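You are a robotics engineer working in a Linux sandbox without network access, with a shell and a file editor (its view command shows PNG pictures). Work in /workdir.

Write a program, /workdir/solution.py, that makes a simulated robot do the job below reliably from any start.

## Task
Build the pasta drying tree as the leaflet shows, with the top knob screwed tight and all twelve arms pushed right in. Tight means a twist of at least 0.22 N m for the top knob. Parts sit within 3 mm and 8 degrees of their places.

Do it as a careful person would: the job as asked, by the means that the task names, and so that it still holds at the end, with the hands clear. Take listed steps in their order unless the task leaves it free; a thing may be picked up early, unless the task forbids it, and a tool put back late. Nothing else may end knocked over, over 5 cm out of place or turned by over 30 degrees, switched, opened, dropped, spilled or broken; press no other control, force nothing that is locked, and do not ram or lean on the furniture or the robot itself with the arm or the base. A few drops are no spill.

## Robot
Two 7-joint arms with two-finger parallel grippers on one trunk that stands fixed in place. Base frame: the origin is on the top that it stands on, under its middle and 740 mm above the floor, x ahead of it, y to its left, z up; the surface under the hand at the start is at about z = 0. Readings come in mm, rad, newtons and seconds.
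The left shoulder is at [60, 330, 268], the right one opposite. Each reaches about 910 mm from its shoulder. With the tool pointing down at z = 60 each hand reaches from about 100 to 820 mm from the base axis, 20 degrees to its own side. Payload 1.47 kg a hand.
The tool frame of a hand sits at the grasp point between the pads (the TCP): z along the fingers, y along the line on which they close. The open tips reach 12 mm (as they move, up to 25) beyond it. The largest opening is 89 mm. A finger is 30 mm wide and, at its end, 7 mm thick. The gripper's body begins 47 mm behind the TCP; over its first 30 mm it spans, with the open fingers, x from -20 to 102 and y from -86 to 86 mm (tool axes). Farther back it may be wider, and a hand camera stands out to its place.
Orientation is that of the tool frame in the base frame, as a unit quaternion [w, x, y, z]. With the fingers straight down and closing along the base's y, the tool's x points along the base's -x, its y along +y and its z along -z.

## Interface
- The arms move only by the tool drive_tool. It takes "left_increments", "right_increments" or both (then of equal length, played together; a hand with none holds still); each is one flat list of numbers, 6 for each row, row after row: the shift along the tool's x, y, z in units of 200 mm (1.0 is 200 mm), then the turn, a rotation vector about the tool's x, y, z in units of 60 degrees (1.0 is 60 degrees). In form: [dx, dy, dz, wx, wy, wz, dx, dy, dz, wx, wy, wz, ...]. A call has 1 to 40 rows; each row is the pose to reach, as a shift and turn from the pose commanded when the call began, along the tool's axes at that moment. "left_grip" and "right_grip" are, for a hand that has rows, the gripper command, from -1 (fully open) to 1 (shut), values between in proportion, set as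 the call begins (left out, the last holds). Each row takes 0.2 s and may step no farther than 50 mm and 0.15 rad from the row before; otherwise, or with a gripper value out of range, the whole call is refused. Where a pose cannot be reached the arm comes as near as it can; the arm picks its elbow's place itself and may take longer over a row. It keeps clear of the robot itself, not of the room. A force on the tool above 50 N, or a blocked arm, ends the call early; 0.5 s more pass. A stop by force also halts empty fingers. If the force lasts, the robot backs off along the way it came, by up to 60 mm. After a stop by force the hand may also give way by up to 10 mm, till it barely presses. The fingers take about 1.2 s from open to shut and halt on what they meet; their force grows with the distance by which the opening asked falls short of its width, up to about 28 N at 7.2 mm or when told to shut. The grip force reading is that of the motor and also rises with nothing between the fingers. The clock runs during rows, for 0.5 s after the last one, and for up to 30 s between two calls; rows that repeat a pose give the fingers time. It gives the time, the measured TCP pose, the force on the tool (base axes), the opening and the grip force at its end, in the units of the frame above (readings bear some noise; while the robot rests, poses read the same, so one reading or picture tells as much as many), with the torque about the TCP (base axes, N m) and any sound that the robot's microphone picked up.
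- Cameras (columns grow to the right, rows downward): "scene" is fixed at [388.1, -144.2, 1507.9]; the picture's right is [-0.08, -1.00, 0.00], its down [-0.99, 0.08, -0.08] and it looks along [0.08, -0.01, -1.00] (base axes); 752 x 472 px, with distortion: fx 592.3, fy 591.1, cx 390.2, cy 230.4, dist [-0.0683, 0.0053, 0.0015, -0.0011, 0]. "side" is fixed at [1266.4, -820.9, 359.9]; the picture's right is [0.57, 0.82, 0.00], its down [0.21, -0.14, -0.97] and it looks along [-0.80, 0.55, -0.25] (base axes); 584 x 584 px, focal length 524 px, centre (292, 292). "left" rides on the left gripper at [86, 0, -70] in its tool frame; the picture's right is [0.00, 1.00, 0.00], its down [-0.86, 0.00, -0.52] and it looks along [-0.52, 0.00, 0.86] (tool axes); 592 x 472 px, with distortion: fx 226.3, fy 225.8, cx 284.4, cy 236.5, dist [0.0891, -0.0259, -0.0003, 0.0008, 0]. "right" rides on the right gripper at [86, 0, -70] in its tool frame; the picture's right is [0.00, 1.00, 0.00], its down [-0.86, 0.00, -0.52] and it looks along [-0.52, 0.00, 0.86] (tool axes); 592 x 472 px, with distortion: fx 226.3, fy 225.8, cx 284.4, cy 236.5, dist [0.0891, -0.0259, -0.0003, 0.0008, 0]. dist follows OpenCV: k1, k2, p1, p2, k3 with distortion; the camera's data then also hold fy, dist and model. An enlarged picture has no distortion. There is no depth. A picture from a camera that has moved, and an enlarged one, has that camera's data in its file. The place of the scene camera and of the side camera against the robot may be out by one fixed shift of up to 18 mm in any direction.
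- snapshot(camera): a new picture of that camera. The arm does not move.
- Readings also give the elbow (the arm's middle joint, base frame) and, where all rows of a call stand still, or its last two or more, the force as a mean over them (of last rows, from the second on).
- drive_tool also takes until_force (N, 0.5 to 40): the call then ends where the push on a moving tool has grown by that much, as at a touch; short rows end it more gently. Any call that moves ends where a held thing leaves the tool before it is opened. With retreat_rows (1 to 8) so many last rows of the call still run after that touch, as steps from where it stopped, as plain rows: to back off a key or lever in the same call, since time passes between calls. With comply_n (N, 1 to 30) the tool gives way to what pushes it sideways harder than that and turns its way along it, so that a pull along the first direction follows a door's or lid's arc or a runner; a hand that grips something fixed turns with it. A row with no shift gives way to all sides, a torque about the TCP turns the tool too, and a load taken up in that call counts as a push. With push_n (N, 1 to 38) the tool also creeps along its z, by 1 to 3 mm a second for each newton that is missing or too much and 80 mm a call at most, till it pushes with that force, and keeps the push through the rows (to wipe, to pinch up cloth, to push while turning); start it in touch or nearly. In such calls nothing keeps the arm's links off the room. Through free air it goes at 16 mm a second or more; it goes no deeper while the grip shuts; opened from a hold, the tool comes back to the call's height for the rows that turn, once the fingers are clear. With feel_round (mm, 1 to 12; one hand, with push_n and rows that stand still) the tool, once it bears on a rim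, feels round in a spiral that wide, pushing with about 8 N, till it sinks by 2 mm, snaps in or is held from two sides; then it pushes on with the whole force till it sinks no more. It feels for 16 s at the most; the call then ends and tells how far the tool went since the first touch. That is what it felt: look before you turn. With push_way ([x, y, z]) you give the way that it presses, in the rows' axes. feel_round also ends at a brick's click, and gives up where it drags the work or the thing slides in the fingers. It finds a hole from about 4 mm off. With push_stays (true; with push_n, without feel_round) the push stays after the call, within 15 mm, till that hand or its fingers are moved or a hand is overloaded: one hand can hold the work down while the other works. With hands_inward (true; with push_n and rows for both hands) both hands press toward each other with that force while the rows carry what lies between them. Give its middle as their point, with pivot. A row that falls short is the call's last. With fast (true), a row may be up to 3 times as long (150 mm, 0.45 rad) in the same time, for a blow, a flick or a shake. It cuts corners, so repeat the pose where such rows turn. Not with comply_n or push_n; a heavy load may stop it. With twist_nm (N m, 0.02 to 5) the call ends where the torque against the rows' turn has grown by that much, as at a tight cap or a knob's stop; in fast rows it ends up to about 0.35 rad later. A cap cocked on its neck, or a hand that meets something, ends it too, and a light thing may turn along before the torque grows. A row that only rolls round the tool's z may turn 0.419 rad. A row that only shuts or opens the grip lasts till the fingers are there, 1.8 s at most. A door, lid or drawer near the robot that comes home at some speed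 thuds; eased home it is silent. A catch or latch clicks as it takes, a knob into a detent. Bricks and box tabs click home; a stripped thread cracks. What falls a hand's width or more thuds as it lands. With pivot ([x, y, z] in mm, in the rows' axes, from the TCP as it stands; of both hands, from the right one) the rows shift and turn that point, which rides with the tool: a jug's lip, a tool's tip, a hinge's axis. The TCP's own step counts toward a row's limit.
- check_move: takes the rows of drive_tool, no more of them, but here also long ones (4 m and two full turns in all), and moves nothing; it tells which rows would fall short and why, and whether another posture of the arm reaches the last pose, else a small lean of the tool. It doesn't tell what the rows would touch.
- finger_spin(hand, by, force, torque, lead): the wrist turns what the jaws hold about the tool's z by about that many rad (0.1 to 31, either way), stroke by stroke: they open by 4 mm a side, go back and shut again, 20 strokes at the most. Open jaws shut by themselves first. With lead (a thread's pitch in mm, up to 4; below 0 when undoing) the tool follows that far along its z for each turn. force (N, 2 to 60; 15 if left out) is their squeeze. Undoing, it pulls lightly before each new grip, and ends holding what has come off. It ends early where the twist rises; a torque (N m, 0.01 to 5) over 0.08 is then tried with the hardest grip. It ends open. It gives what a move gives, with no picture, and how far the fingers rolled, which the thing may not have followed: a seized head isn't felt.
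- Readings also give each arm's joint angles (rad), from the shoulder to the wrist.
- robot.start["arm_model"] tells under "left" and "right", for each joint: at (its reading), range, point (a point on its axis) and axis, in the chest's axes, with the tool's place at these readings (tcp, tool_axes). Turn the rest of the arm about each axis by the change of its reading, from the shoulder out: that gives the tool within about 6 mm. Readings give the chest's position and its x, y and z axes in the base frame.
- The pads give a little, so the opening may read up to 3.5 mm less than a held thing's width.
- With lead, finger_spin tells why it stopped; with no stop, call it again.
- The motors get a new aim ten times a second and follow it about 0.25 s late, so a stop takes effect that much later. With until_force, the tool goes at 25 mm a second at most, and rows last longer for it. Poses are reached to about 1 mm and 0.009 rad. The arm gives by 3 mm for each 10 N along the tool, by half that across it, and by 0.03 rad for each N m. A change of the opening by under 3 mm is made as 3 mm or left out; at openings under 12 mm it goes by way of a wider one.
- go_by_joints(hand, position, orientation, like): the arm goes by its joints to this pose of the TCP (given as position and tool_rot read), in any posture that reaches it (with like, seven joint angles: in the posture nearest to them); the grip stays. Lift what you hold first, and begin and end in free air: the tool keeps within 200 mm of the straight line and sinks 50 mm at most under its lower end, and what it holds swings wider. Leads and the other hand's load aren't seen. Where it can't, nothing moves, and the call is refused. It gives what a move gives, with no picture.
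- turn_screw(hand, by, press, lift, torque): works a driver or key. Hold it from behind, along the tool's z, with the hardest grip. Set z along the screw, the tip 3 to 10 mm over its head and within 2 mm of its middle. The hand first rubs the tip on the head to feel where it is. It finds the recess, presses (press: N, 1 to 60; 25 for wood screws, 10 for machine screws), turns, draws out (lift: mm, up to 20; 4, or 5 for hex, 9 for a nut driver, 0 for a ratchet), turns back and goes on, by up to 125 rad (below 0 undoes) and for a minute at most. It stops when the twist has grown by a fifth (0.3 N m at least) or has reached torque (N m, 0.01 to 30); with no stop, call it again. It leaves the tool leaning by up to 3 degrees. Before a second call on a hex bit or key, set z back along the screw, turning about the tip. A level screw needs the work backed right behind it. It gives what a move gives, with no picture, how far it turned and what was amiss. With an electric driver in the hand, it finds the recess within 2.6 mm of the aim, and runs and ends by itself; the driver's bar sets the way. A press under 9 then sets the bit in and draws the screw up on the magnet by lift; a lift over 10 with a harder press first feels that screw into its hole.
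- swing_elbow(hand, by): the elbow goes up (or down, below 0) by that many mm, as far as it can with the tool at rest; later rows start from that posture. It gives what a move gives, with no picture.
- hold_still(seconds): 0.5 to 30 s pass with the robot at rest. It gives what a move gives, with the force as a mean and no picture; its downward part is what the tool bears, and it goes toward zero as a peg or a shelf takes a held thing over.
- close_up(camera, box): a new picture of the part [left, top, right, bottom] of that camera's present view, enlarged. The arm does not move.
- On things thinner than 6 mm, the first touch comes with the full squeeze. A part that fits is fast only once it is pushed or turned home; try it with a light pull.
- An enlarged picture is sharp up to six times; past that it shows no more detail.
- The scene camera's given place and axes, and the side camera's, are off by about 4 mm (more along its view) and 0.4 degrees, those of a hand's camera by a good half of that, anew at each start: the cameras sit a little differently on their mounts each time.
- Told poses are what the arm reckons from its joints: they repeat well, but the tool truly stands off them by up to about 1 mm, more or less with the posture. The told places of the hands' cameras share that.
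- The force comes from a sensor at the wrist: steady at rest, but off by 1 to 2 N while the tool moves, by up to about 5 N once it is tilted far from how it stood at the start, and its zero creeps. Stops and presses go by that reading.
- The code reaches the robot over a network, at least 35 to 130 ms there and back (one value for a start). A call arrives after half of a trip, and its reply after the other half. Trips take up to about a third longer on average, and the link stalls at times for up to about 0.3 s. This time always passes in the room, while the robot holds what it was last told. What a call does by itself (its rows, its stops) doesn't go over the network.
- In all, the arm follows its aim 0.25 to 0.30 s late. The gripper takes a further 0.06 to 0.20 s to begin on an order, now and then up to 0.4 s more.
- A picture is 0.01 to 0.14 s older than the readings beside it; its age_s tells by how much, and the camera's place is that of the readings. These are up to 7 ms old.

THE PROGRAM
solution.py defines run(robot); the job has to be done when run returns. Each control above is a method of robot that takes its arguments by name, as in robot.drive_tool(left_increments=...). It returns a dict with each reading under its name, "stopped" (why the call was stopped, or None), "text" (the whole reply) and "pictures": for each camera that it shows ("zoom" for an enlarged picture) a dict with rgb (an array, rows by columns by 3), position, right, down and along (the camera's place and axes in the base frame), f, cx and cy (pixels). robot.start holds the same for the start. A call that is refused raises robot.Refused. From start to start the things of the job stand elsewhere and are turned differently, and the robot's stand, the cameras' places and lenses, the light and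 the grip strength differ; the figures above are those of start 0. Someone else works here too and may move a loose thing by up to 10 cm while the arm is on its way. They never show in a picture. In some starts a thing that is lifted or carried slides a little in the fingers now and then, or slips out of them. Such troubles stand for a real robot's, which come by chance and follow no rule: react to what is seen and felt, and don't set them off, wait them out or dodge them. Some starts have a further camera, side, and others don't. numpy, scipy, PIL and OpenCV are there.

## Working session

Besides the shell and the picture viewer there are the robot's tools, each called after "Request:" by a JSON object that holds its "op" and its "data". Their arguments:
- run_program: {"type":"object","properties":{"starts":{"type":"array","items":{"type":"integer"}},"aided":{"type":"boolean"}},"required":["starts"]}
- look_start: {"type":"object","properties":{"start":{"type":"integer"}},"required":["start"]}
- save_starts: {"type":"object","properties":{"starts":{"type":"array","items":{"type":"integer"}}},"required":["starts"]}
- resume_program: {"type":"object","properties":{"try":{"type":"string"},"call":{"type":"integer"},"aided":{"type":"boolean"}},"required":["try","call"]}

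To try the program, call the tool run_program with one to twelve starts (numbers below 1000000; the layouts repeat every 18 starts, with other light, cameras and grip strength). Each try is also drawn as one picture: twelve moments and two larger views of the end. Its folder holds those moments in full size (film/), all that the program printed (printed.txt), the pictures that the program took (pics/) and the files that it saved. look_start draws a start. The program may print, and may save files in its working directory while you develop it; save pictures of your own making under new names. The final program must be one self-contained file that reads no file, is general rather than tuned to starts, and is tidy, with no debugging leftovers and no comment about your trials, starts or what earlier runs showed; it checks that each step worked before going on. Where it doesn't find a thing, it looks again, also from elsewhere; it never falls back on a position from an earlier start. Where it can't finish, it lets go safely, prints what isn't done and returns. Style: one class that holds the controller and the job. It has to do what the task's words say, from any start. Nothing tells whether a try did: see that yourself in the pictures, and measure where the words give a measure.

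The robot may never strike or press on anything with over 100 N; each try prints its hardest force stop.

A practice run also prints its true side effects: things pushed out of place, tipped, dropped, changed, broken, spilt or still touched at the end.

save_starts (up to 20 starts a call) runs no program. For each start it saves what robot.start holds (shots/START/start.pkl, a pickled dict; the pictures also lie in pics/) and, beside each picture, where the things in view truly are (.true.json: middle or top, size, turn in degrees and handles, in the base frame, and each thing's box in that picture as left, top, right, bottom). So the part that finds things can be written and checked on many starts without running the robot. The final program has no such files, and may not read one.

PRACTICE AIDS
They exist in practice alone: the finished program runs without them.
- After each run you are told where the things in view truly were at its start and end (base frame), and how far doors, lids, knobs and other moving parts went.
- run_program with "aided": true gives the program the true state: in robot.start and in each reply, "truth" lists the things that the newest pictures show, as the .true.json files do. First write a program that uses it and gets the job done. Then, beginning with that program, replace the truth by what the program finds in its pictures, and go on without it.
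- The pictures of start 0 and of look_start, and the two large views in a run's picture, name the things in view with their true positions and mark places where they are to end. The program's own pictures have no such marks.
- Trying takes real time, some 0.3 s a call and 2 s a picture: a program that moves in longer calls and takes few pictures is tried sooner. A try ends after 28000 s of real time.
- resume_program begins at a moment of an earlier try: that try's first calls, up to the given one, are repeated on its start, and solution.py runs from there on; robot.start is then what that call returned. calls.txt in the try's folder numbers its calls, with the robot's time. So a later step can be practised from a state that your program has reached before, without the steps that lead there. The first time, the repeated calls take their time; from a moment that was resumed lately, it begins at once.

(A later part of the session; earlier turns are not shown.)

```bash
cd /workdir; cat src/f_job.py
```

```text
    # ----- taking and putting down

    def grips(self, name, T, awkward=False):
        """Poses of the tool in a loose part's frame; awkward ones serve only to bring the part to a better place."""
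        if name not in RODS:
            return [downward(UP * (GRIPS[name][2] - 12 + 7 * np.sin(lean)), side * 30 * DEG, lean) @ shift(z=-12)
                    for lean in np.array((0, 25, 45) if awkward else (0,)) * DEG for side in range(12)
                    if name != 'foot' or side % 6 in (0, 1, 5)]
        if name == 'arm':
            grip = rod_grip(75, 24.5 - min(middle(name, T)[2] + 1, 9), 0) if awkward else ARM_GRIP
            return [grip, END_FOR_END @ grip]
        along, above = (120, 8) if name == 'post' else (95, 16)
        return [rod_grip(along, max(above, 27 - middle(name, T)[2]), lean * DEG) for lean in (40, 30, 50)]

    def rate_grips(self, hand, part, grips):
        """Lists cost and grip for the ways in which a hand can take a part, best first."""
        name, T, _ = part
        width, rated = GRIPS[name][1], []
        others = np.array([capsule(*other[:2]) for other in self.loose if other is not part] + [np.r_[[-1e4] * 6, 0]])
        tips = [(x, side * (width / 2 + 5), fingertip(width) - 5) for x in (-9, 0, 9) for side in (1, -1)]
        for i, grip in enumerate(grips):
            at = put(T @ grip, tips)
            cost = (max(0, 13 - capsule_gaps(at, others).min()) / 3) ** 2 + 3 * (i > 0) * (name in ('post', 'wand'))
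            if name not in RODS:
                cost += 4 * (1 + (T @ grip)[2, 2]) + 2 * (self.bare[cells_under(at)] <= 0).mean()
            cost += self.effort(hand, [short_of(name, T @ grip, 70), T @ grip], width=width)
            rated += [(cost, grip)] * int(cost < np.inf)
        return sorted(rated, key=lambda option: option[0])

    def hover(self, hand, part, grip):
        """Brings the open hand over a part and measures that part."""
        name, T, _ = part
        above = short_of(name, T @ grip, 70)
        view = [np.r_[middle(name, T), put(above, CAMERA[:3, 3]), 70]]
        if self.opening(hand) > GRIPS[name][1] + 20:
            self.grip([hand], GRIPS[name][1])
        self.reach(hand, [above, T @ grip], view, width=GRIPS[name][1])
        self.move({hand: above}, width=GRIPS[name][1], rest=2)
        return self.measure(hand, part)

    def take(self, hand, part, grips):
        """Takes the part under the hand, with the one of the grips that is nearest to the hand's pose."""
        name, T, _ = part
        goal = min((T @ grip for grip in grips), key=lambda G: np.linalg.norm(offset(inv(self.tool(hand)) @ G)[3:]))
        if name not in RODS:
            goal = pose(put(goal, 12 * UP), self.tool(hand)[:3, :3]) @ shift(z=-12)
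        self.move({hand: short_of(name, goal, 42)})
        if not self.lower(hand, goal, 5):
            self.rise([hand], 1.5)
        short = np.linalg.norm((self.tool(hand) - goal)[:3, 3])
        if short < 6:
            self.grip([hand], 0, 2)
        self.log('take', hand, name, offset(inv(goal) @ self.tool(hand))[:3], self.opening(hand))  #D
        self.forget(part)
        if short >= 6 or abs(self.opening(hand) - GRIPS[name][0]) > 3.5:
            self.grip([hand], GRIPS[name][1])
            self.move({hand: short_of(name, goal, 80)})
            self.suspect(middle(name, T), 130)
            raise RuntimeError(f'the {hand} hand did not get hold of the {name}')
        if name == 'arm' and T[:3, 2] @ goal[:3, 0] > 0:
            T = T @ END_FOR_END
        hold, self.source[hand] = inv(self.tool(hand)) @ T, T
        centre = (0, 0, np.clip((inv(T) @ goal)[2, 3], 0, length(name)))
        self.held[hand] = name, shift(y=-put(hold, centre)[1]) @ hold
        if name not in RODS:
            self.bare[np.linalg.norm(MAP - T[:3, 3], axis=2) < bulk(name)[2] + 20] = 2
        if name != 'foot':
            self.rise([hand], 12, 6)
            self.move({hand: short_of(name, self.tool(hand), 70)}, rest=0)
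            self.still_holds(hand)

    def let_go(self, hand, back=0., up=75.):
        """Opens the fingers and takes them clear: back along themselves, then up."""
        self.grip([hand], GRIPS[self.held[hand][0]][1], 1)
        self.held[hand] = None
        if back:
            self.move({hand: self.tool(hand) @ shift(z=-back)}, 15, 0)
        self.rise([hand], up, 15)

    def set_down(self, hand, places):
        """Puts the held part at the handiest of some places, else back where it was; returns the place."""
        name, hold = self.held[hand]
        place = min([self.source[hand]] * (not places) + places, key=lambda T: self.effort(hand, [shift(z=80) @ T @ inv(hold), T @ inv(hold)]))
        self.reach(hand, [shift(z=80) @ place @ inv(hold), place @ inv(hold)])
        self.check_hold(hand)
        goal = place @ inv(self.held[hand][1])
        self.move({hand: shift(z=30) @ goal})
        self.lower(hand, shift(z=-1.5) @ goal, 3)
        self.let_go(hand)
        self.note(name, place, 2.)
        return place

    def free_places(self, radius, ignore=()):
        """The places where a disc could stand on the bare table, if some parts were gone."""
        bare = self.bare > 0
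        for part in self.loose:
            gaps = capsule_gaps(MAP, capsule(*part[:2])[None] * (1, 1, 0, 1, 1, 0, 1))
            if any(part is gone for gone in ignore):
                bare |= gaps < 28
        for part in self.loose:
            if not any(part is gone for gone in ignore):
                bare &= capsule_gaps(MAP, capsule(*part[:2])[None] * (1, 1, 0, 1, 1, 0, 1)) > 4
        bare = ndimage.median_filter(bare, 3) & ndimage.binary_erosion(self.table, iterations=2)
        if self.tree is not None:
            bare &= np.linalg.norm(MAP - self.tree[:3, 3] * (1, 1, 0), axis=2) > 110
        return ndimage.distance_transform_edt(bare) * MAP_CELL > radius

    def handy_places(self, hand, name, avoid=None):
        """Some poses on the bare table for a part, well within a hand's reach."""
        free = self.free_places(38 if name in RODS else 52)
        if avoid is not None:
            free &= np.linalg.norm(MAP - avoid, axis=2) > 140
        spots, places = MAP[free], []
        cost = np.abs(np.linalg.norm((spots - SHOULDER[hand])[:, :2], axis=1) - 420) + np.maximum(0, 250 - spots[:, 0])
        for at in spots[np.argsort(cost + 80 * self.random.random(len(cost)))]:
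            for angle in np.arange(6) * 60 * DEG + self.random.random():
                T = (level(at + bulk(name)[2] * UP, heading(angle)) @ shift(z=-length(name) / 2) if name in RODS
                     else shift(*at) @ turn(z=angle))
                places += [T] * bool(free[cells_under(put(T, np.linspace(0, length(name), 9)[:, None] * UP))].all())
            if len(places) >= 18:
                break
        return places

    def holder(self, name):
        return next((hand for hand in HANDS if self.held[hand] and self.held[hand][0] == name), None)

    def fetch(self, name, awkward=False, then=lambda hand: 0):
        """Takes a part with the hand that suits it and what follows; returns that hand, or None if neither can."""
        if self.holder(name):
            return self.holder(name)
        part = self.find(name)
        options = [(cost + then(hand), hand, grip) for hand in HANDS if not self.held[hand]
                   for cost, grip in self.rate_grips(hand, part, self.grips(*part[:2], awkward))[:1]]
        cost, hand, grip = min(options, key=lambda option: option[0], default=(np.inf, None, None))
        self.log('fetch', name, [(h, round(c, 1)) for c, h, _ in options])  #D
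        if cost == np.inf:
            return None
        part = self.hover(hand, part, grip)
        self.take(hand, part, self.grips(*part[:2], awkward))
        return hand

    def move_aside(self, name, avoid=None):
        hand = self.fetch(name, True)
        if not hand:
            raise RuntimeError(f'the {name} is out of reach')
        self.set_down(hand, self.handy_places(hand, name, avoid))

    # ----- the foot and the trunk

    def choose_site(self, foot):
        """A place for the tree at which the hands can face each other over a wide enough angle."""
        here = foot[1][:3, 3] * (1, 1, 0)
        movable = [part for part in self.loose if part[0] not in RODS]
        places = np.vstack([here, MAP[::2, ::2][self.free_places(92, movable)[::2, ::2]]])
        reach = np.array([np.linalg.norm((places - SHOULDER[hand])[:, :2], axis=1) for hand in HANDS])
        toil = np.linalg.norm(places - here, axis=1) / 400 + 2.5 * (places != here).any(1) + sum(
            np.linalg.norm(places - T[:3, 3], axis=1) < 105 + bulk(name)[2] for name, T, _ in movable if name != 'foot') * (places != here).any(1)
        guess = toil + (np.maximum(0, 330 - reach.min(0)) + np.maximum(0, reach.max(0) - 720) + np.maximum(0, 280 - places[:, 0])) / 40
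        rated = []
        for i in np.argsort(guess):
            if len(rated) < 8 and all(np.linalg.norm(places[i] - place) > 35 for _, place in rated):
                ease = self.facing_costs(places[i])
                rated.append((ndimage.maximum_filter1d(ndimage.median_filter(ease, 3), 6, mode='constant', cval=np.inf).min() + toil[i], places[i]))
                self.log('site', places[i], rated[-1][0], toil[i], ease.round(1))  #D
                if rated[0][0] < 4:
                    break
        return min(rated, key=lambda option: option[0])[1]

    def place_foot(self):
        if not self.holder('foot'):
            foot = self.find('foot')
            self.site = self.choose_site(foot)
            if np.linalg.norm(self.site[:2] - foot[1][:2, 3]) < 5:
                self.forget(foot)
                self.tree = foot[1]
                return
            for name, T, _ in self.loose:
                if name not in RODS + ('foot',) and np.linalg.norm(self.site - T[:3, 3]) < 105 + bulk(name)[2]:
                    self.move_aside(name, self.site)
        hand = self.fetch('foot', True)
        if not hand:
            raise RuntimeError('the foot is out of reach')
        start = self.tool(hand) @ self.held[hand][1]
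        here = start[:3, 3] * (1, 1, 0)
        posts = np.array([(0, 0, 0, 0, 0, 0, 55)] + [np.r_[np.tile(SHOULDER[h] * (1, 1, 0), 2), 64] for h in HANDS])
        ways = [np.vstack([np.linspace(here, via, 12), np.linspace(via, self.site, 12)])
                for via in [(here + self.site) / 2] + [here + 150 * heading(k * 15 * DEG) for k in range(24)]]
        way = max(ways, key=lambda way: min(capsule_gaps(way[3:], posts).min(), 110) - np.linalg.norm(way[12] - self.site) / 100)
        height = 8 if self.free_places(80)[cells_under(way)].all() else 40
        self.make_way(OTHER[hand], np.array([np.r_[place, place + 400 * UP, 130] for place in way[::4]]))
        self.rise([hand], height, 5)
        for place in (way[12], self.site):
            self.still_holds(hand)
            self.move({hand: shift(*(place - (self.tool(hand) @ self.held[hand][1])[:3, 3]) * (1, 1, 0)) @ self.tool(hand)}, 15)
        self.still_holds(hand)
        self.lower(hand, shift(z=-height - 3) @ self.tool(hand), 14)
        T = self.tool(hand) @ self.held[hand][1]
        self.let_go(hand)
        self.tree = self.measure(hand, ('foot', shift(*T[:2, 3]) @ turn(z=bearing(T[:3, 0])), 1))[1]
        self.forget(self.loose[-1])

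    def seatings(self, name, hold):
        """For each turn in which a part fits: that turn, and the tool's poses on the way there."""
        entry = 44 if name in RODS else 294
        heights = np.array([entry + (60 if name in RODS else 65), entry + 30, SEATS[name][2, 3] + 6 * (name == 'cherry')])
        count = 6 if name in ('post', 'cherry', 'walnut') else 12
        for spin in np.arange(count) * 2 * np.pi / count:
            poses = [self.tree @ shift(SEATS[name][0, 3], 0, z) @ turn(z=spin) @ inv(hold) for z in heights]
            yield spin, poses + [poses[-1] @ shift(z=-55)] * (name in RODS)

    def seating_effort(self, hand, name, hold, poses):
        """The cost of fitting a part by some poses; the wand's fingers have to pass the post."""
        cost = self.effort(hand, poses, load=(name, hold), things=self.standing()[int(name not in RODS):])
        if name == 'wand':
            cost += 6 * max(0, .3 + poses[-1][:3, 2] @ self.tree[:3, 0])
        return cost

    def mount_part(self, name):
        """Puts one of the trunk's parts in its place. The knob stays in the fingers."""
        def then(hand):
            hold = inv(self.grips(name, shift(z=22))[0])
            return min(self.seating_effort(hand, name, hold, poses) for _, poses in self.seatings(name, hold))

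        hand = self.fetch(name, then=then)
        if not hand:
            self.move_aside(name)
            hand = self.fetch(name, then=then)
        if not hand:
            raise RuntimeError(f'the {name} is out of reach')
        hold = self.held[hand][1]
        spin, poses = min(self.seatings(name, hold), key=lambda option: self.seating_effort(hand, name, hold, option[1]))
        entry = shift(SEATS[name][0, 3], 0, 44 if name in RODS else 294)
        self.reach(hand, poses, [np.r_[put(self.tree @ entry, (0, 0, 0)), put(poses[0], CAMERA[:3, 3]), 50]],
                   things=self.standing()[int(name not in RODS):])
        aim, beyond = self.aim_part(hand, entry, spin)
        if not any(self.slide_in(hand, shift(*aside * beyond) @ aim) for aside in (0, 2.3, -2.3, 4.6, -4.6)):
            self.rise([hand], 60, 15)
            if self.setbacks % 2:
                self.set_down(hand, [])
            raise RuntimeError(f'the {name} does not go in')
        if name in RODS:
            self.drop_rod(hand)
        elif name != 'knob':
            self.let_go(hand, up=365 - self.tool(hand)[2, 3])
        self.fitted.append(name)

    def aim_part(self, hand, entry, spin):
        """Holds a part over its place. Returns its pose as it enters, and the way in which the camera is least sure."""
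        name, hold = self.held[hand]
        frame = self.tree @ entry
        self.go({hand: frame @ shift(z=14 if name in RODS else 65) @ turn(z=spin) @ inv(hold)}, 15)
        if name == 'post':
            shapes, shown, sigma = [(SHAPES['foot'], inv(entry))], (26, -26, 4), [6, 6, .5, 1e-4, 1e-4, .08]
        elif name == 'wand':
            shapes, shown, sigma = [(CUP, shift(z=-26))], (20, -26, 4), [4, 4, .5, 1e-4, 1e-4, 1e-4]
        else:
            shapes, shown, sigma = [(self.stack(185), inv(entry))], (30, -75, 4), [4, 4, .5, .01, .01, .05]
        picture = self.check_hold(hand, put(frame, np.vstack([rim(shown[0], False, 8)[0] + z * UP for z in shown[1:]])))
        frame = self.locate(hand, picture, shapes, frame, sigma)
        if name != 'wand':
            self.tree = frame @ inv(entry)
            self.tree[2, 3] = 0
        return frame @ turn(z=spin), unit((frame - picture['eye'])[:3, 3] * (1, 1, 0))

    def slide_in(self, hand, frame):
        """Lowers the held part from the pose at which it enters; tells whether it went in. If not, it is lifted again."""
        name, hold = self.held[hand]
        self.move({hand: frame @ shift(z=10) @ inv(hold)}, 15, 0)
        self.move({hand: frame @ shift(z=4) @ inv(hold)}, 4)
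        self.tare([hand])
        seat = SEATS[name][2, 3] - (44 if name in RODS else 294) + {'cherry': 6, 'knob': 7.5}.get(name, 0)
        frames, holds = {hand: frame}, {hand: hold}
        for _ in range(4):
            careful = (0, 100) if name in RODS + ('knob',) else (-seat - 16, 100)
            self.lower(hand, frames[hand] @ shift(z=seat - 2 * (name != 'cherry')) @ inv(hold), 5, careful)
            self.still_holds(hand)
            height = (inv(frame) @ self.tool(hand) @ hold)[2, 3]
            self.log('seat', name, height, height - seat, self.force(hand))  #D
            if name == 'knob':
                return self.start_thread(hand)
            if height < (-7 if name == 'post' else seat + 2.5):
                return True
            if not self.wriggle(frames, holds, height - 2.5):
                break
        self.rise([hand], 6 - self.press(frames, holds, 0)[0][0], 5)
        return False

    def wriggle(self, frames, holds, floor):
        """Turns a part that is stuck to and fro under a light push; tells whether it sank to floor."""
        hand, = frames
        twists = [side * (base + step) for base in range(0, 6 + 12 * min(self.setbacks, 2), 6)
                  for side in (1, -1) for step in (3, 6)]
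        for change in np.diff([0] + twists) * DEG:
            if self.press(frames, holds, 6, floor)[0][0] < floor:
                return True
            turned = frames[hand] @ turn(z=change)
            self.move({hand: turned @ inv(frames[hand]) @ self.tool(hand)})
            frames[hand] = turned
        return self.press(frames, holds, 6, floor)[0][0] < floor

    def drop_rod(self, hand):
        """Lets the post or the wand, which a firm grip may jam, slide home by its weight, and makes sure that it did."""
        name, gripping = self.held[hand][0], self.tool(hand)
        seat = self.tree @ SEATS[name]
        self.grip([hand], GRIPS[name][0] + 6, 2)
        self.let_go(hand, 55, 40)
        picture = self.picture(hand, put(seat, [(x, y, z) for x in (-20, 20) for y in (-20, 20) for z in (15, .9 * length(name))]))
        x, share = fit(lambda x: [(SHAPES[name], seat @ nudge(x), picture)], [2, 2, 8, .02, .02, .05])
        self.log('stands', name, x[:3], np.degrees(x[3:]), share)  #D
        self.draw(picture, [(SHAPES[name], seat @ nudge(x))])  #D
        if share[0] < .4:
            self.suspect(self.tree[:3, 3], 250)
            raise RuntimeError(f'the {name} does not stand')
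        if name == 'post' and x[2] > 4:
            self.move({hand: gripping @ shift(z=-40)})
            self.move({hand: gripping}, 10)
            self.grip([hand], 0, 1)
            self.held[hand] = name, inv(self.tool(hand)) @ seat @ nudge(x)
            self.rise([hand], 60, 8)
            raise RuntimeError('the post is stuck')

    def screw(self, hand, angle, lead=0., rest=0, **options):
        """Turns the tool clockwise about the tree's axis and lowers it along a thread; tells whether it got there."""
        angles = np.linspace(0, -angle, int(abs(angle) / .14) + 2)[1:]
        rows = [self.tree @ shift(z=lead * a / (2 * np.pi)) @ turn(z=a) @ inv(self.tree) @ self.tool(hand) for a in angles]
        return self.drive({hand: rows + rows[-1:] * rest}, **options)

    def bear_down(self, hand, force):
        """Pushes what the hand holds straight down with a force."""
        self.press({hand: shift(*self.tool(hand)[:3, 3])}, {hand: pose(R=self.tool(hand)[:3, :3].T)}, force)

    def start_thread(self, hand):
        """Turns the knob back and then on, and tells by a light pull whether its thread has caught."""
        self.bear_down(hand, 3)
        self.screw(hand, -2.4 - self.wrist(hand))
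        self.bear_down(hand, 4)
        self.screw(hand, 2.4 - self.wrist(hand), PITCH, twist_nm=.15)
        self.bear_down(hand, 0)
        self.move({hand: shift(z=3) @ self.tool(hand)}, 3, 3)
        caught = (self.force(hand) - self.zero[hand])[2] < -.9
        self.log('thread', self.force(hand) - self.zero[hand], self.tool(hand)[:3, 3], self.joints(hand))  #D
        self.rise([hand], -3 if caught else 6, 3)
        return caught

    def screw_knob(self):
        """Turns the knob down in strokes till it is tight. Bearing down on it keeps the foot from turning along."""
        def twist():
            return self.now[hand + '_torque'][2] - free

        hand = self.holder('knob')
        if not hand:
            self.fitted.remove('knob')
            raise RuntimeError('the knob is gone')
        for _ in range(20):
            self.grip([hand], 48)
            T, back = self.tool(hand), -2.2 - self.wrist(hand)
            centred = downward(np.r_[self.tree[:2, 3], T[2, 3]], bearing(T[:3, 0]))
            self.move({hand: centred}, rest=0)
            self.drive({hand: [self.tool(hand) @ turn(z=a) for a in np.linspace(0, back, int(abs(back) / .4) + 2)[1:]]})
            self.tare([hand])
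            free = self.now[hand + '_torque'][2]
            self.grip([hand], 0, 1)
            self.still_holds(hand)
            ran = self.screw(hand, 2.2 - self.wrist(hand), PITCH, twist_nm=.12)
            self.log('stroke', self.tool(hand)[:3, 3], self.joints(hand), self.force(hand), round(twist(), 3), self.opening(hand), ran)  #D
            if not ran:
                self.bear_down(hand, 8)
                twists = []
                while len(twists) < 20 and max(twists, default=0) < .3:
                    self.screw(hand, .03, rest=2)
                    twists.append(twist())
                self.log('twists', np.array(twists), self.force(hand), self.tool(hand)[:3, 3])  #D
                if max(twists) > .26:
                    self.tight = True
                    self.let_go(hand, up=60)
                    return
        raise RuntimeError('the knob does not get tight')
```

```bash
cd /workdir; cat src/g_arms.py src/z_dev.py
```

```text
    # ----- the arms

    def rack_arm(self, hand, user):
        """Lays the held arm into an empty place of a rack, from where the hand named user can take it."""
        def effort(T):
            return min([cost for cost, _ in self.rate_grips(user, ('arm', T, 0), self.grips('arm', T))], default=np.inf)

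        slots = sorted(self.slots, key=effort)
        slots = [T for T in slots if effort(T) < np.inf and effort(T) < effort(slots[0]) + 3]
        if not slots:
            self.set_down(hand, self.handy_places(user, 'arm'))
            return
        place = self.set_down(hand, slots + [T @ END_FOR_END for T in slots])
        self.slots = [T for T in self.slots if np.linalg.norm(middle('arm', T) - middle('arm', place)) > 10]

    def fetch_arm(self, hand):
        """Takes an arm out of a rack. One that lies elsewhere or too far away is first brought to a rack."""
        def farness(part):
            return np.subtract(*(np.linalg.norm(middle(*part[:2]) - SHOULDER[h]) for h in (hand, OTHER[hand])))

        for _ in range(4):
            share = sum(hole not in self.arms or hole + 6 not in self.arms for hole in range(6))
            options = []
            for rank, part in enumerate(sorted((part for part in self.loose if part[0] == 'arm'), key=farness)):
                for taker in (h for h in HANDS if not self.held[h] and (rank < share or not options)):
                    direct = taker == hand and racked(part[1])
                    toil = rank / 4 + 12 * (not direct) + 8 * (taker != hand) + 20 * max(0, .8 - part[2])
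                    if toil < min([option[0] for option in options], default=np.inf):
                        rated = self.rate_grips(taker, part, self.grips(*part[:2], not racked(part[1])))
                        options += [(cost + toil, taker, part, grip) for cost, grip in rated[:1]]
            if not options:
                raise RuntimeError(f'there is no arm for the {hand} hand')
            _, taker, guess, grip = min(options, key=lambda option: option[0])
            self.log('fetch_arm', hand, taker, middle(*guess[:2]), [round(o[0], 1) for o in options])  #D
            part = self.hover(taker, guess, grip)
            if racked(part[1]) == racked(guess[1]):
                self.take(taker, part, self.grips(*part[:2], not racked(part[1])))
                if racked(part[1]):
                    self.slots.append(level(middle(*part[:2]) * (1, 1, 0) + 22 * UP, part[1][:3, 2] * (1, 1, 0)) @ shift(z=-75))
                    if taker == hand:
                        return
                self.rack_arm(taker, hand)
        raise RuntimeError(f'the {hand} hand did not get an arm')

    def plan_pair(self, tree, hole, angle=0., samples=90):
        """The cost and the postures for both hands to fill a pair of holes, or to turn the tree by its arms."""
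        rims = [put(tree, rim(158, False, 12)[0] + z * UP) for z in (223, 271)[:2 - hole % 2]]
        things = np.vstack([capsule(name, tree @ SEATS[name]) for name in SEATS]
                           + [np.c_[ring, np.roll(ring, 1, 0), np.full(12, 8)] for ring in rims])
        spins = np.linspace(0, angle + np.copysign(WIND_UP, angle), 3) if angle else [0]
        stages = [(0, shift(0, 70, 45) @ ARM_GRIP)] + [(spin, shift(z=HOME) @ ARM_GRIP) for spin in spins]
        stages += [(0, shift(0, 28, 105) @ ARM_GRIP), (0, shift(z=HOME) @ END_PUSH)] * (not angle)
        found = []
        for hand, end in pair(hole).items():
            poses = [tree @ turn(z=spin) @ hole_frame(end) @ T for spin, T in stages]
            cost, ways = self.distinct(hand, *self.postures(hand, poses, things, samples=samples, width=24), 14, .02)
            if not len(cost):
                return np.inf, None
            centres, radii = (part[..., 7:len(ARM_BALLS), :] for part in np.split(
                np.array([[self.as_capsules(hand, q)[:, 3:] for q in way] for way in ways]), [3], axis=3))
            found.append((cost, ways, centres, radii[0, 0, :, 0]))
        (cost_l, ways_l, centres_l, radii_l), (cost_r, ways_r, centres_r, radii_r) = found
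        apart = np.linalg.norm(centres_l[:, None, :, :, None] - centres_r[None, :, :, None], axis=-1)
        gap = (apart - radii_l[:, None] - radii_r).min((2, 3, 4))
        cost = np.where(gap > 25, np.maximum(cost_l[:, None], cost_r) + (np.maximum(0, 60 - gap) / 18) ** 2, np.inf)
        i, j = np.unravel_index(np.argmin(cost), cost.shape)
        return cost[i, j], {'left': ways_l[i], 'right': ways_r[j]}

    def facing_costs(self, site):
        """The cost of filling a pair of holes at a site, for each of the facings."""
        return np.array([self.plan_pair(shift(*site) @ turn(z=facing), 0, samples=45)[0] for facing in FACINGS])

    def open_holes(self):
        """The holes of the pairs that are not done: those of the lower hub as long as it has any."""
        holes = [hole for hole in range(12) if not all(self.arms.get(end) for end in pair(hole).values())]
        return [hole for hole in holes if hole % 2] or holes

    def choose_pair(self):
        """The right hand's hole of the pair to be filled next. Turns the tree if no pair is handy."""
        if self.ease is None:
            self.ease = np.minimum(self.facing_costs(self.tree[:3, 3]), 50)
            self.log('ease', self.ease.round(1))  #D

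        def ease(hole, angle=0.):
            return np.interp(wrap(bearing(self.tree[:3, 0]) + angle + hole * 30 * DEG), FACINGS, self.ease, 50, 50)

        for _ in range(3):
            holes = [hole for hole in self.open_holes()
                     if not any(self.held[hand] and end in self.arms for hand, end in pair(hole).items())]
            begun = [hole for hole in holes if any(end in self.arms for end in pair(hole).values())]
            best = min(begun or holes, key=ease)
            done = [hole for hole in range(12) if all(self.arms.get(end) for end in pair(hole).values())]
            handles = [hole for hole in done if hole % 2 == 0] or done
            if ease(best) < self.ease.min() + 2.5 or any(self.held.values()):
                break
            later = [hole for hole in range(12) if hole not in done]
            options = sorted((max(ease(hole), ease(hole, angle + np.copysign(WIND_UP, angle))) + min(ease(h, angle) for h in begun or holes) + abs(angle)
                              - sum(ease(h, angle) < self.ease.min() + 2.5 for h in later), hole, angle)
                             for hole in handles for angle in np.r_[-90:-5:10, 10:95:10] * DEG
                             if min(ease(h, angle) for h in begun or holes) < ease(best) - 1)
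            option = next((option for option in options[:8] if self.plan_pair(self.tree, *option[1:])[0] < ease(best) + 3), None)
            if option is None:
                break
            self.turn_tree(*option[1:])
        self.log('pair', best, round(np.degrees(wrap(bearing(self.tree[:3, 0]) + best * 30 * DEG))), ease(best))  #D
        return best

    def locate_hub(self, hand, picture, hole):
        """The tree's frame as a picture of a hole's hub shows it."""
        hub, holes = shift(z=hole_frame(hole)[2, 3]), range(hole % 2, 12, 2)
        shapes = [(self.stack(hub[2, 3] - 20, [h for h in holes if h not in self.arms]), inv(hub))]
        shapes += [(SHAPES['arm'], inv(hub) @ hole_frame(h) @ shift(z=HOME)) for h in self.arms if self.arms[h]]
        return self.locate(hand, picture, shapes, self.tree @ hub, [4, 4, .5, .01, .01, .07]) @ inv(hub)

    def around_hole(self, hole, out):
        """Points that frame a hub and the line out of one of its holes."""
        return put(self.tree @ hole_frame(hole), [(x, y, z) for x in (-36, 36) for y in (-16, 16) for z in (-25, out)])

    def face_pair(self, hole, angle=0.):
        """Brings the hands to two opposite holes, with the empty ones open."""
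        cost, ways = self.plan_pair(self.tree, hole, angle)
        self.log('face', hole, np.degrees(angle), cost)  #D
        if cost == np.inf or not any(self.enter(hand, ways[hand]) and self.travel(OTHER[hand], ways[OTHER[hand]][0])
                                     for hand in HANDS):
            raise RuntimeError('the hands found no way to the tree')
        empty = [hand for hand in HANDS if not self.held[hand]]
        if empty:
            self.grip(empty, 38)

    def aim_pair(self, hole):
        """The frames of two opposite holes, as each hand's camera shows them. An empty hand takes hold of the arm there."""
        def viewpoint(hand, end):
            """A held arm is seen best beside the trunk, on the side away from the wand."""
            aside = np.copysign(35, -hole_frame(end)[0, 0])
            return self.tree @ hole_frame(end) @ (shift(aside, 20, 62) if self.held[hand] else shift(0, 45, 30)) @ ARM_GRIP

        self.go({hand: viewpoint(hand, end) for hand, end in pair(hole).items()}, 15)
        trees = {}
        for hand, end in pair(hole).items():
            points = self.around_hole(end, 190)
            picture = self.check_hold(hand, points) if self.held[hand] else self.picture(hand, points)
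            trees[hand] = self.locate_hub(hand, picture, end)
        self.settle(trees)
        frames = {hand: trees[hand] @ hole_frame(end) for hand, end in pair(hole).items()}
        self.go({hand: frames[hand] @ (shift(z=45) @ inv(self.held[hand][1]) if self.held[hand] else shift(0, 25, HOME) @ ARM_GRIP)
                 for hand in HANDS}, 15)
        sag = {hand: 0 if self.arms[end] else 6 for hand, end in pair(hole).items() if not self.held[hand]}
        if sag:
            self.go({hand: frames[hand] @ shift(0, -sag[hand], HOME) @ ARM_GRIP for hand in sag}, 5, until_force=5)
            self.tare(sag)
            self.grip(sag, 0, 1)
            self.move({hand: frames[hand] @ shift(z=HOME) @ ARM_GRIP for hand in sag}, 3)
        return frames

    def settle(self, trees):
        """Takes the mean of what the two cameras tell of the tree's frame."""
        self.tree = trees['left'] @ nudge(offset(inv(trees['left']) @ trees['right']) / 2)
        self.tree[2, 3] = 0

    def turn_tree(self, hole, angle):
        """Turns the tree where it stands, by two opposite arms."""
        self.face_pair(hole, angle)
        self.aim_pair(hole)
        start, tree, turned = {hand: self.tool(hand) for hand in HANDS}, self.tree, 0.
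        if all(abs(self.opening(hand) - 12) < 3.5 for hand in HANDS):
            for change in (angle + np.copysign(WIND_UP, angle), -np.copysign(WIND_UP, angle)):
                turns = [tree @ turn(z=turned + a) @ inv(tree) for a in np.linspace(0, change, int(abs(change) / .04) + 2)[1:]]
                self.drive({hand: [T @ start[hand] for T in turns + turns[-1:] * 2] for hand in HANDS}, until_force=12)
                turned = np.mean([offset(self.tool(hand) @ inv(start[hand]))[5] for hand in HANDS])
                self.log('turned', np.degrees([angle, turned]), self.force('left'), self.force('right'))  #D
        self.tree = tree @ turn(z=turned)
        self.grip(HANDS, 38, 1)
        self.rise(HANDS, 45, 15)
        self.settle({hand: self.locate_hub(hand, self.picture(hand, self.around_hole(end, 190)), end)
                     for hand, end in pair(hole).items()})
        self.rise(HANDS, 30, 15)
        if abs(offset(inv(tree) @ self.tree)[5]) < abs(angle) / 3:
            raise RuntimeError('the tree does not turn')

    def start_pair(self, hole):
        """Sticks the held arms into two opposite holes and presses them as far as the fingers' friction allows."""
        frames = self.aim_pair(hole)
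        holds = {hand: inv(self.tool(hand)) @ frames[hand] @ shift(z=HOME) for hand in HANDS}
        # The camera is least sure of a tilt about the grip, so the tip feels for its hole that way.
        pivot = shift(z=100)
        for tilt in np.array([0, 1, -1, 2, -2]) * 2.3 * DEG:
            loose = [hand for hand in HANDS if self.held[hand]]
            if loose:
                holds.update({hand: self.held[hand][1] @ pivot @ turn(x=tilt) @ inv(pivot) for hand in loose})
                self.go({hand: frames[hand] @ shift(z=33) @ inv(holds[hand]) for hand in loose}, 6)
                self.tare(loose)
                self.press(frames, holds, 8, 2 * HOME + 10 * len(loose) - 8)
                for (hand, end), pull in zip(pair(hole).items(), self.press(frames, holds, -3)[1]):
                    if hand in loose and pull < -1.2:
                        self.held[hand], self.arms[end] = None, False
        loose = [hand for hand in HANDS if self.held[hand]]
        if loose:
            self.move({hand: frames[hand] @ shift(z=48) @ inv(holds[hand]) for hand in loose}, 6)
        else:
            self.press(frames, holds, 30, 2 * HOME - 2)
            self.press(frames, holds, 0)
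        if len(loose) < 2:
            self.grip([hand for hand in HANDS if hand not in loose], 38, 1)
        if loose:
            self.rise(HANDS, 75, 15)
            for hand in loose:
                self.rack_arm(hand, hand)
            raise RuntimeError('an arm did not go into its hole')

    def inspect_pair(self, hole):
        """Measures two opposite arms from two places each. Returns the holes' frames and the arms' poses."""
        def placed(x):
            return frames[hand] @ shift(z=26) @ turn(x=x[1] + .02, y=x[2]) @ shift(z=x[0] - 11)

        pictures, trees, frames, poses = {hand: [] for hand in HANDS}, {}, {}, {}
        for up, out in ((28, 28), (28, 105)):
            self.go({hand: self.tree @ hole_frame(end) @ shift(0, up, out) @ ARM_GRIP for hand, end in pair(hole).items()}, 20)
            for hand, end in pair(hole).items():
                pictures[hand].append(self.picture(hand, self.around_hole(end, 185)))
        for hand, end in pair(hole).items():
            trees[hand] = self.locate_hub(hand, pictures[hand][0], end)
            frames[hand] = trees[hand] @ hole_frame(end)
            x, share = fit(lambda x: [(shape, T, picture) for picture in pictures[hand] for shape, T in (
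                (SHAPES['arm'], placed(x)), (self.stack(200), trees[hand]))], [5, .045, .03])
            poses[hand] = placed(x)
            self.log('inspect', hand, offset(inv(frames[hand]) @ poses[hand])[2:5] * (1, 57.3, 57.3), share)  #D
            for picture in pictures[hand]:  #D
                self.draw(picture, [(SHAPES['arm'], poses[hand])])  #D
            if share[::2].mean() < .45:
                del self.arms[end]
                self.suspect(put(frames[hand], 90 * UP), 200)
        self.settle(trees)
        if not all(end in self.arms for end in pair(hole).values()):
            self.rise(HANDS, 45)
            raise RuntimeError('an arm is missing from its hole')
        return frames, poses

    def push_pair(self, frames, poses):
        """Pushes two opposite arms by their outer ends, lifting them level first."""
        holds = dict.fromkeys(HANDS, inv(END_PUSH))
        self.go({hand: poses[hand] @ shift(0, 4, 28) @ END_PUSH for hand in HANDS}, 15, width=0)
        self.go({hand: poses[hand] @ shift(z=4) @ END_PUSH for hand in HANDS}, 8)
        self.tare(HANDS)
        self.press(poses, holds, 4, -12)
        self.move({hand: frames[hand] @ shift(z=(inv(frames[hand]) @ self.tool(hand) @ holds[hand])[2, 3]) @ END_PUSH
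                   for hand in HANDS}, 3)
        radii, pushes = self.press(frames, holds, 40, 2 * HOME - 8)
        self.log('pressed', radii, radii.sum(), pushes)  #D
        self.press(frames, holds, 0)
        self.move({hand: frames[hand] @ shift(0, 5, 40) @ END_PUSH for hand in HANDS}, 10, 0)
        self.move({hand: frames[hand] @ shift(0, 40, 95) @ ARM_GRIP for hand in HANDS}, 15, 0, width=38)

    def fit_pair(self):
        """Fills two opposite holes at once, so that the two pushes cancel and the tree stays standing."""
        missing = 12 - len(self.arms) - sum(map(bool, self.held.values()))
        if not self.search({'arm': missing}, 1):
            self.search({'arm': min(missing, 2)}, 8)
        hole = self.choose_pair()
        for hand, end in pair(hole).items():
            if end not in self.arms and not self.held[hand]:
                self.fetch_arm(hand)
        self.face_pair(hole)
        if any(self.held.values()):
            self.start_pair(hole)
        for pushes in range(3):
            frames, poses = self.inspect_pair(hole)
            home = pushes and all((inv(frames[hand]) @ poses[hand])[2, 3] < HOME + 1.4 for hand in HANDS)
            if home or pushes == 2:
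                break
            self.push_pair(frames, poses)
        self.rise(HANDS, 45)
        if not home:
            raise RuntimeError('two arms are not right in')
        self.arms.update(dict.fromkeys(pair(hole).values(), True))


import pickle, time, os, sys, builtins, zipfile


def keep(name, data):
    with zipfile.ZipFile('dump.zip', 'a') as z:
        z.writestr(name, data if isinstance(data, bytes) else pickle.dumps(data))


LOG = open('log.txt', 'w')


def print(*a, **k):
    builtins.print(*a, **dict(k, file=LOG, flush=True))
    if 'file' not in k:
        builtins.print(*a)


np.set_printoptions(legacy='1.25')
np.set_printoptions(precision=2, suppress=True, linewidth=250)


class Dev(TreeBuilder):
    n = 0

    def call(self, name, **a):
        r = TreeBuilder.call(self, name, **a)
        self.n += 1
        self.truth = r.get('truth')
        extra = [l for l in r['text'].split('\n') if l and not l.startswith(('left_', 'right_', 'chest', 't:', 'left joints', 'right joints'))]
        if name not in ('snapshot', 'close_up') and (r['stopped'] or extra):
            self.log('  !', name, ' | '.join(e.split('; the commanded')[0] for e in extra)[:200])
        return r

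    def log(self, *a):
        print(self.n, round(self.now['t']), *[round(float(v), 2) if isinstance(v, (float, np.floating)) else v for v in a], flush=True, file=LOG)

    def picture(self, hand, points=None):
        p = TreeBuilder.picture(self, hand, points)
        p['n'] = self.n
        if points is not None:
            keep(f'pic{self.n:04d}.pkl', dict({k: v for k, v in p.items() if k != 'log'}, truth=self.truth, hand=hand, tool=self.tool(hand), held=self.held[hand],
                             tree=self.tree, fitted=list(self.fitted), arms=dict(self.arms), by=sys._getframe(1).f_code.co_name))
        return p

    def draw(self, picture, entries):
        im = picture['rgb'][..., ::-1].copy()
        for shape, T in entries:
            pts = outline(shape, put(inv(T), picture['eye'][:3, 3]))[0]
            for u in pixels(picture, put(T, pts)):
                cv2.circle(im, (int(round(u[0] * 8)), int(round(u[1] * 8))), 6, (0, 255, 0), -1, cv2.LINE_AA, 3)
        self.drawn = getattr(self, 'drawn', 0) + 1
        keep(f'ent{self.n:04d}_{self.drawn % 10}.pkl', entries)
        keep(f'fit{self.n:04d}_{self.drawn % 10}.jpg', cv2.imencode('.jpg', im)[1].tobytes())

    def checkpoint(self, words):
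        self.log('==', words, f'cpu {time.process_time():.0f} real {time.time() - self.t0:.0f}')
        D = {k: v for k, v in self.__dict__.items() if k not in ('robot', 'now', 't0')}
        D['room'] = None
        D['cloud'] = np.int16(np.clip(D['cloud'], -3000, 3000).round())
        D['lens'] = {h: dict(p) for h, p in D['lens'].items()}
        D['now'] = {k: v for k, v in self.now.items() if k != 'pictures'}
        if self.n != getattr(self, 'kept', None):
            self.kept = self.n
            keep(f'ck{self.n:04d}.pkl', D)
        if STOP and STOP in words:
            raise StopIteration


def run(robot):
    b = Dev(robot)
    b.t0 = time.time()
    if RESUME:
        D = pickle.load(open(RESUME, 'rb'))
        D.pop('now')
        b.__dict__.update(D)
        b.cloud = np.float64(b.cloud)
        if len(b.cloud):
            b.update_map()
    try:
        script(b) if 'script' in globals() else b.build()
    except StopIteration:
        pass
    b.log('end', f'cpu {time.process_time():.0f} real {time.time() - b.t0:.0f}')
```

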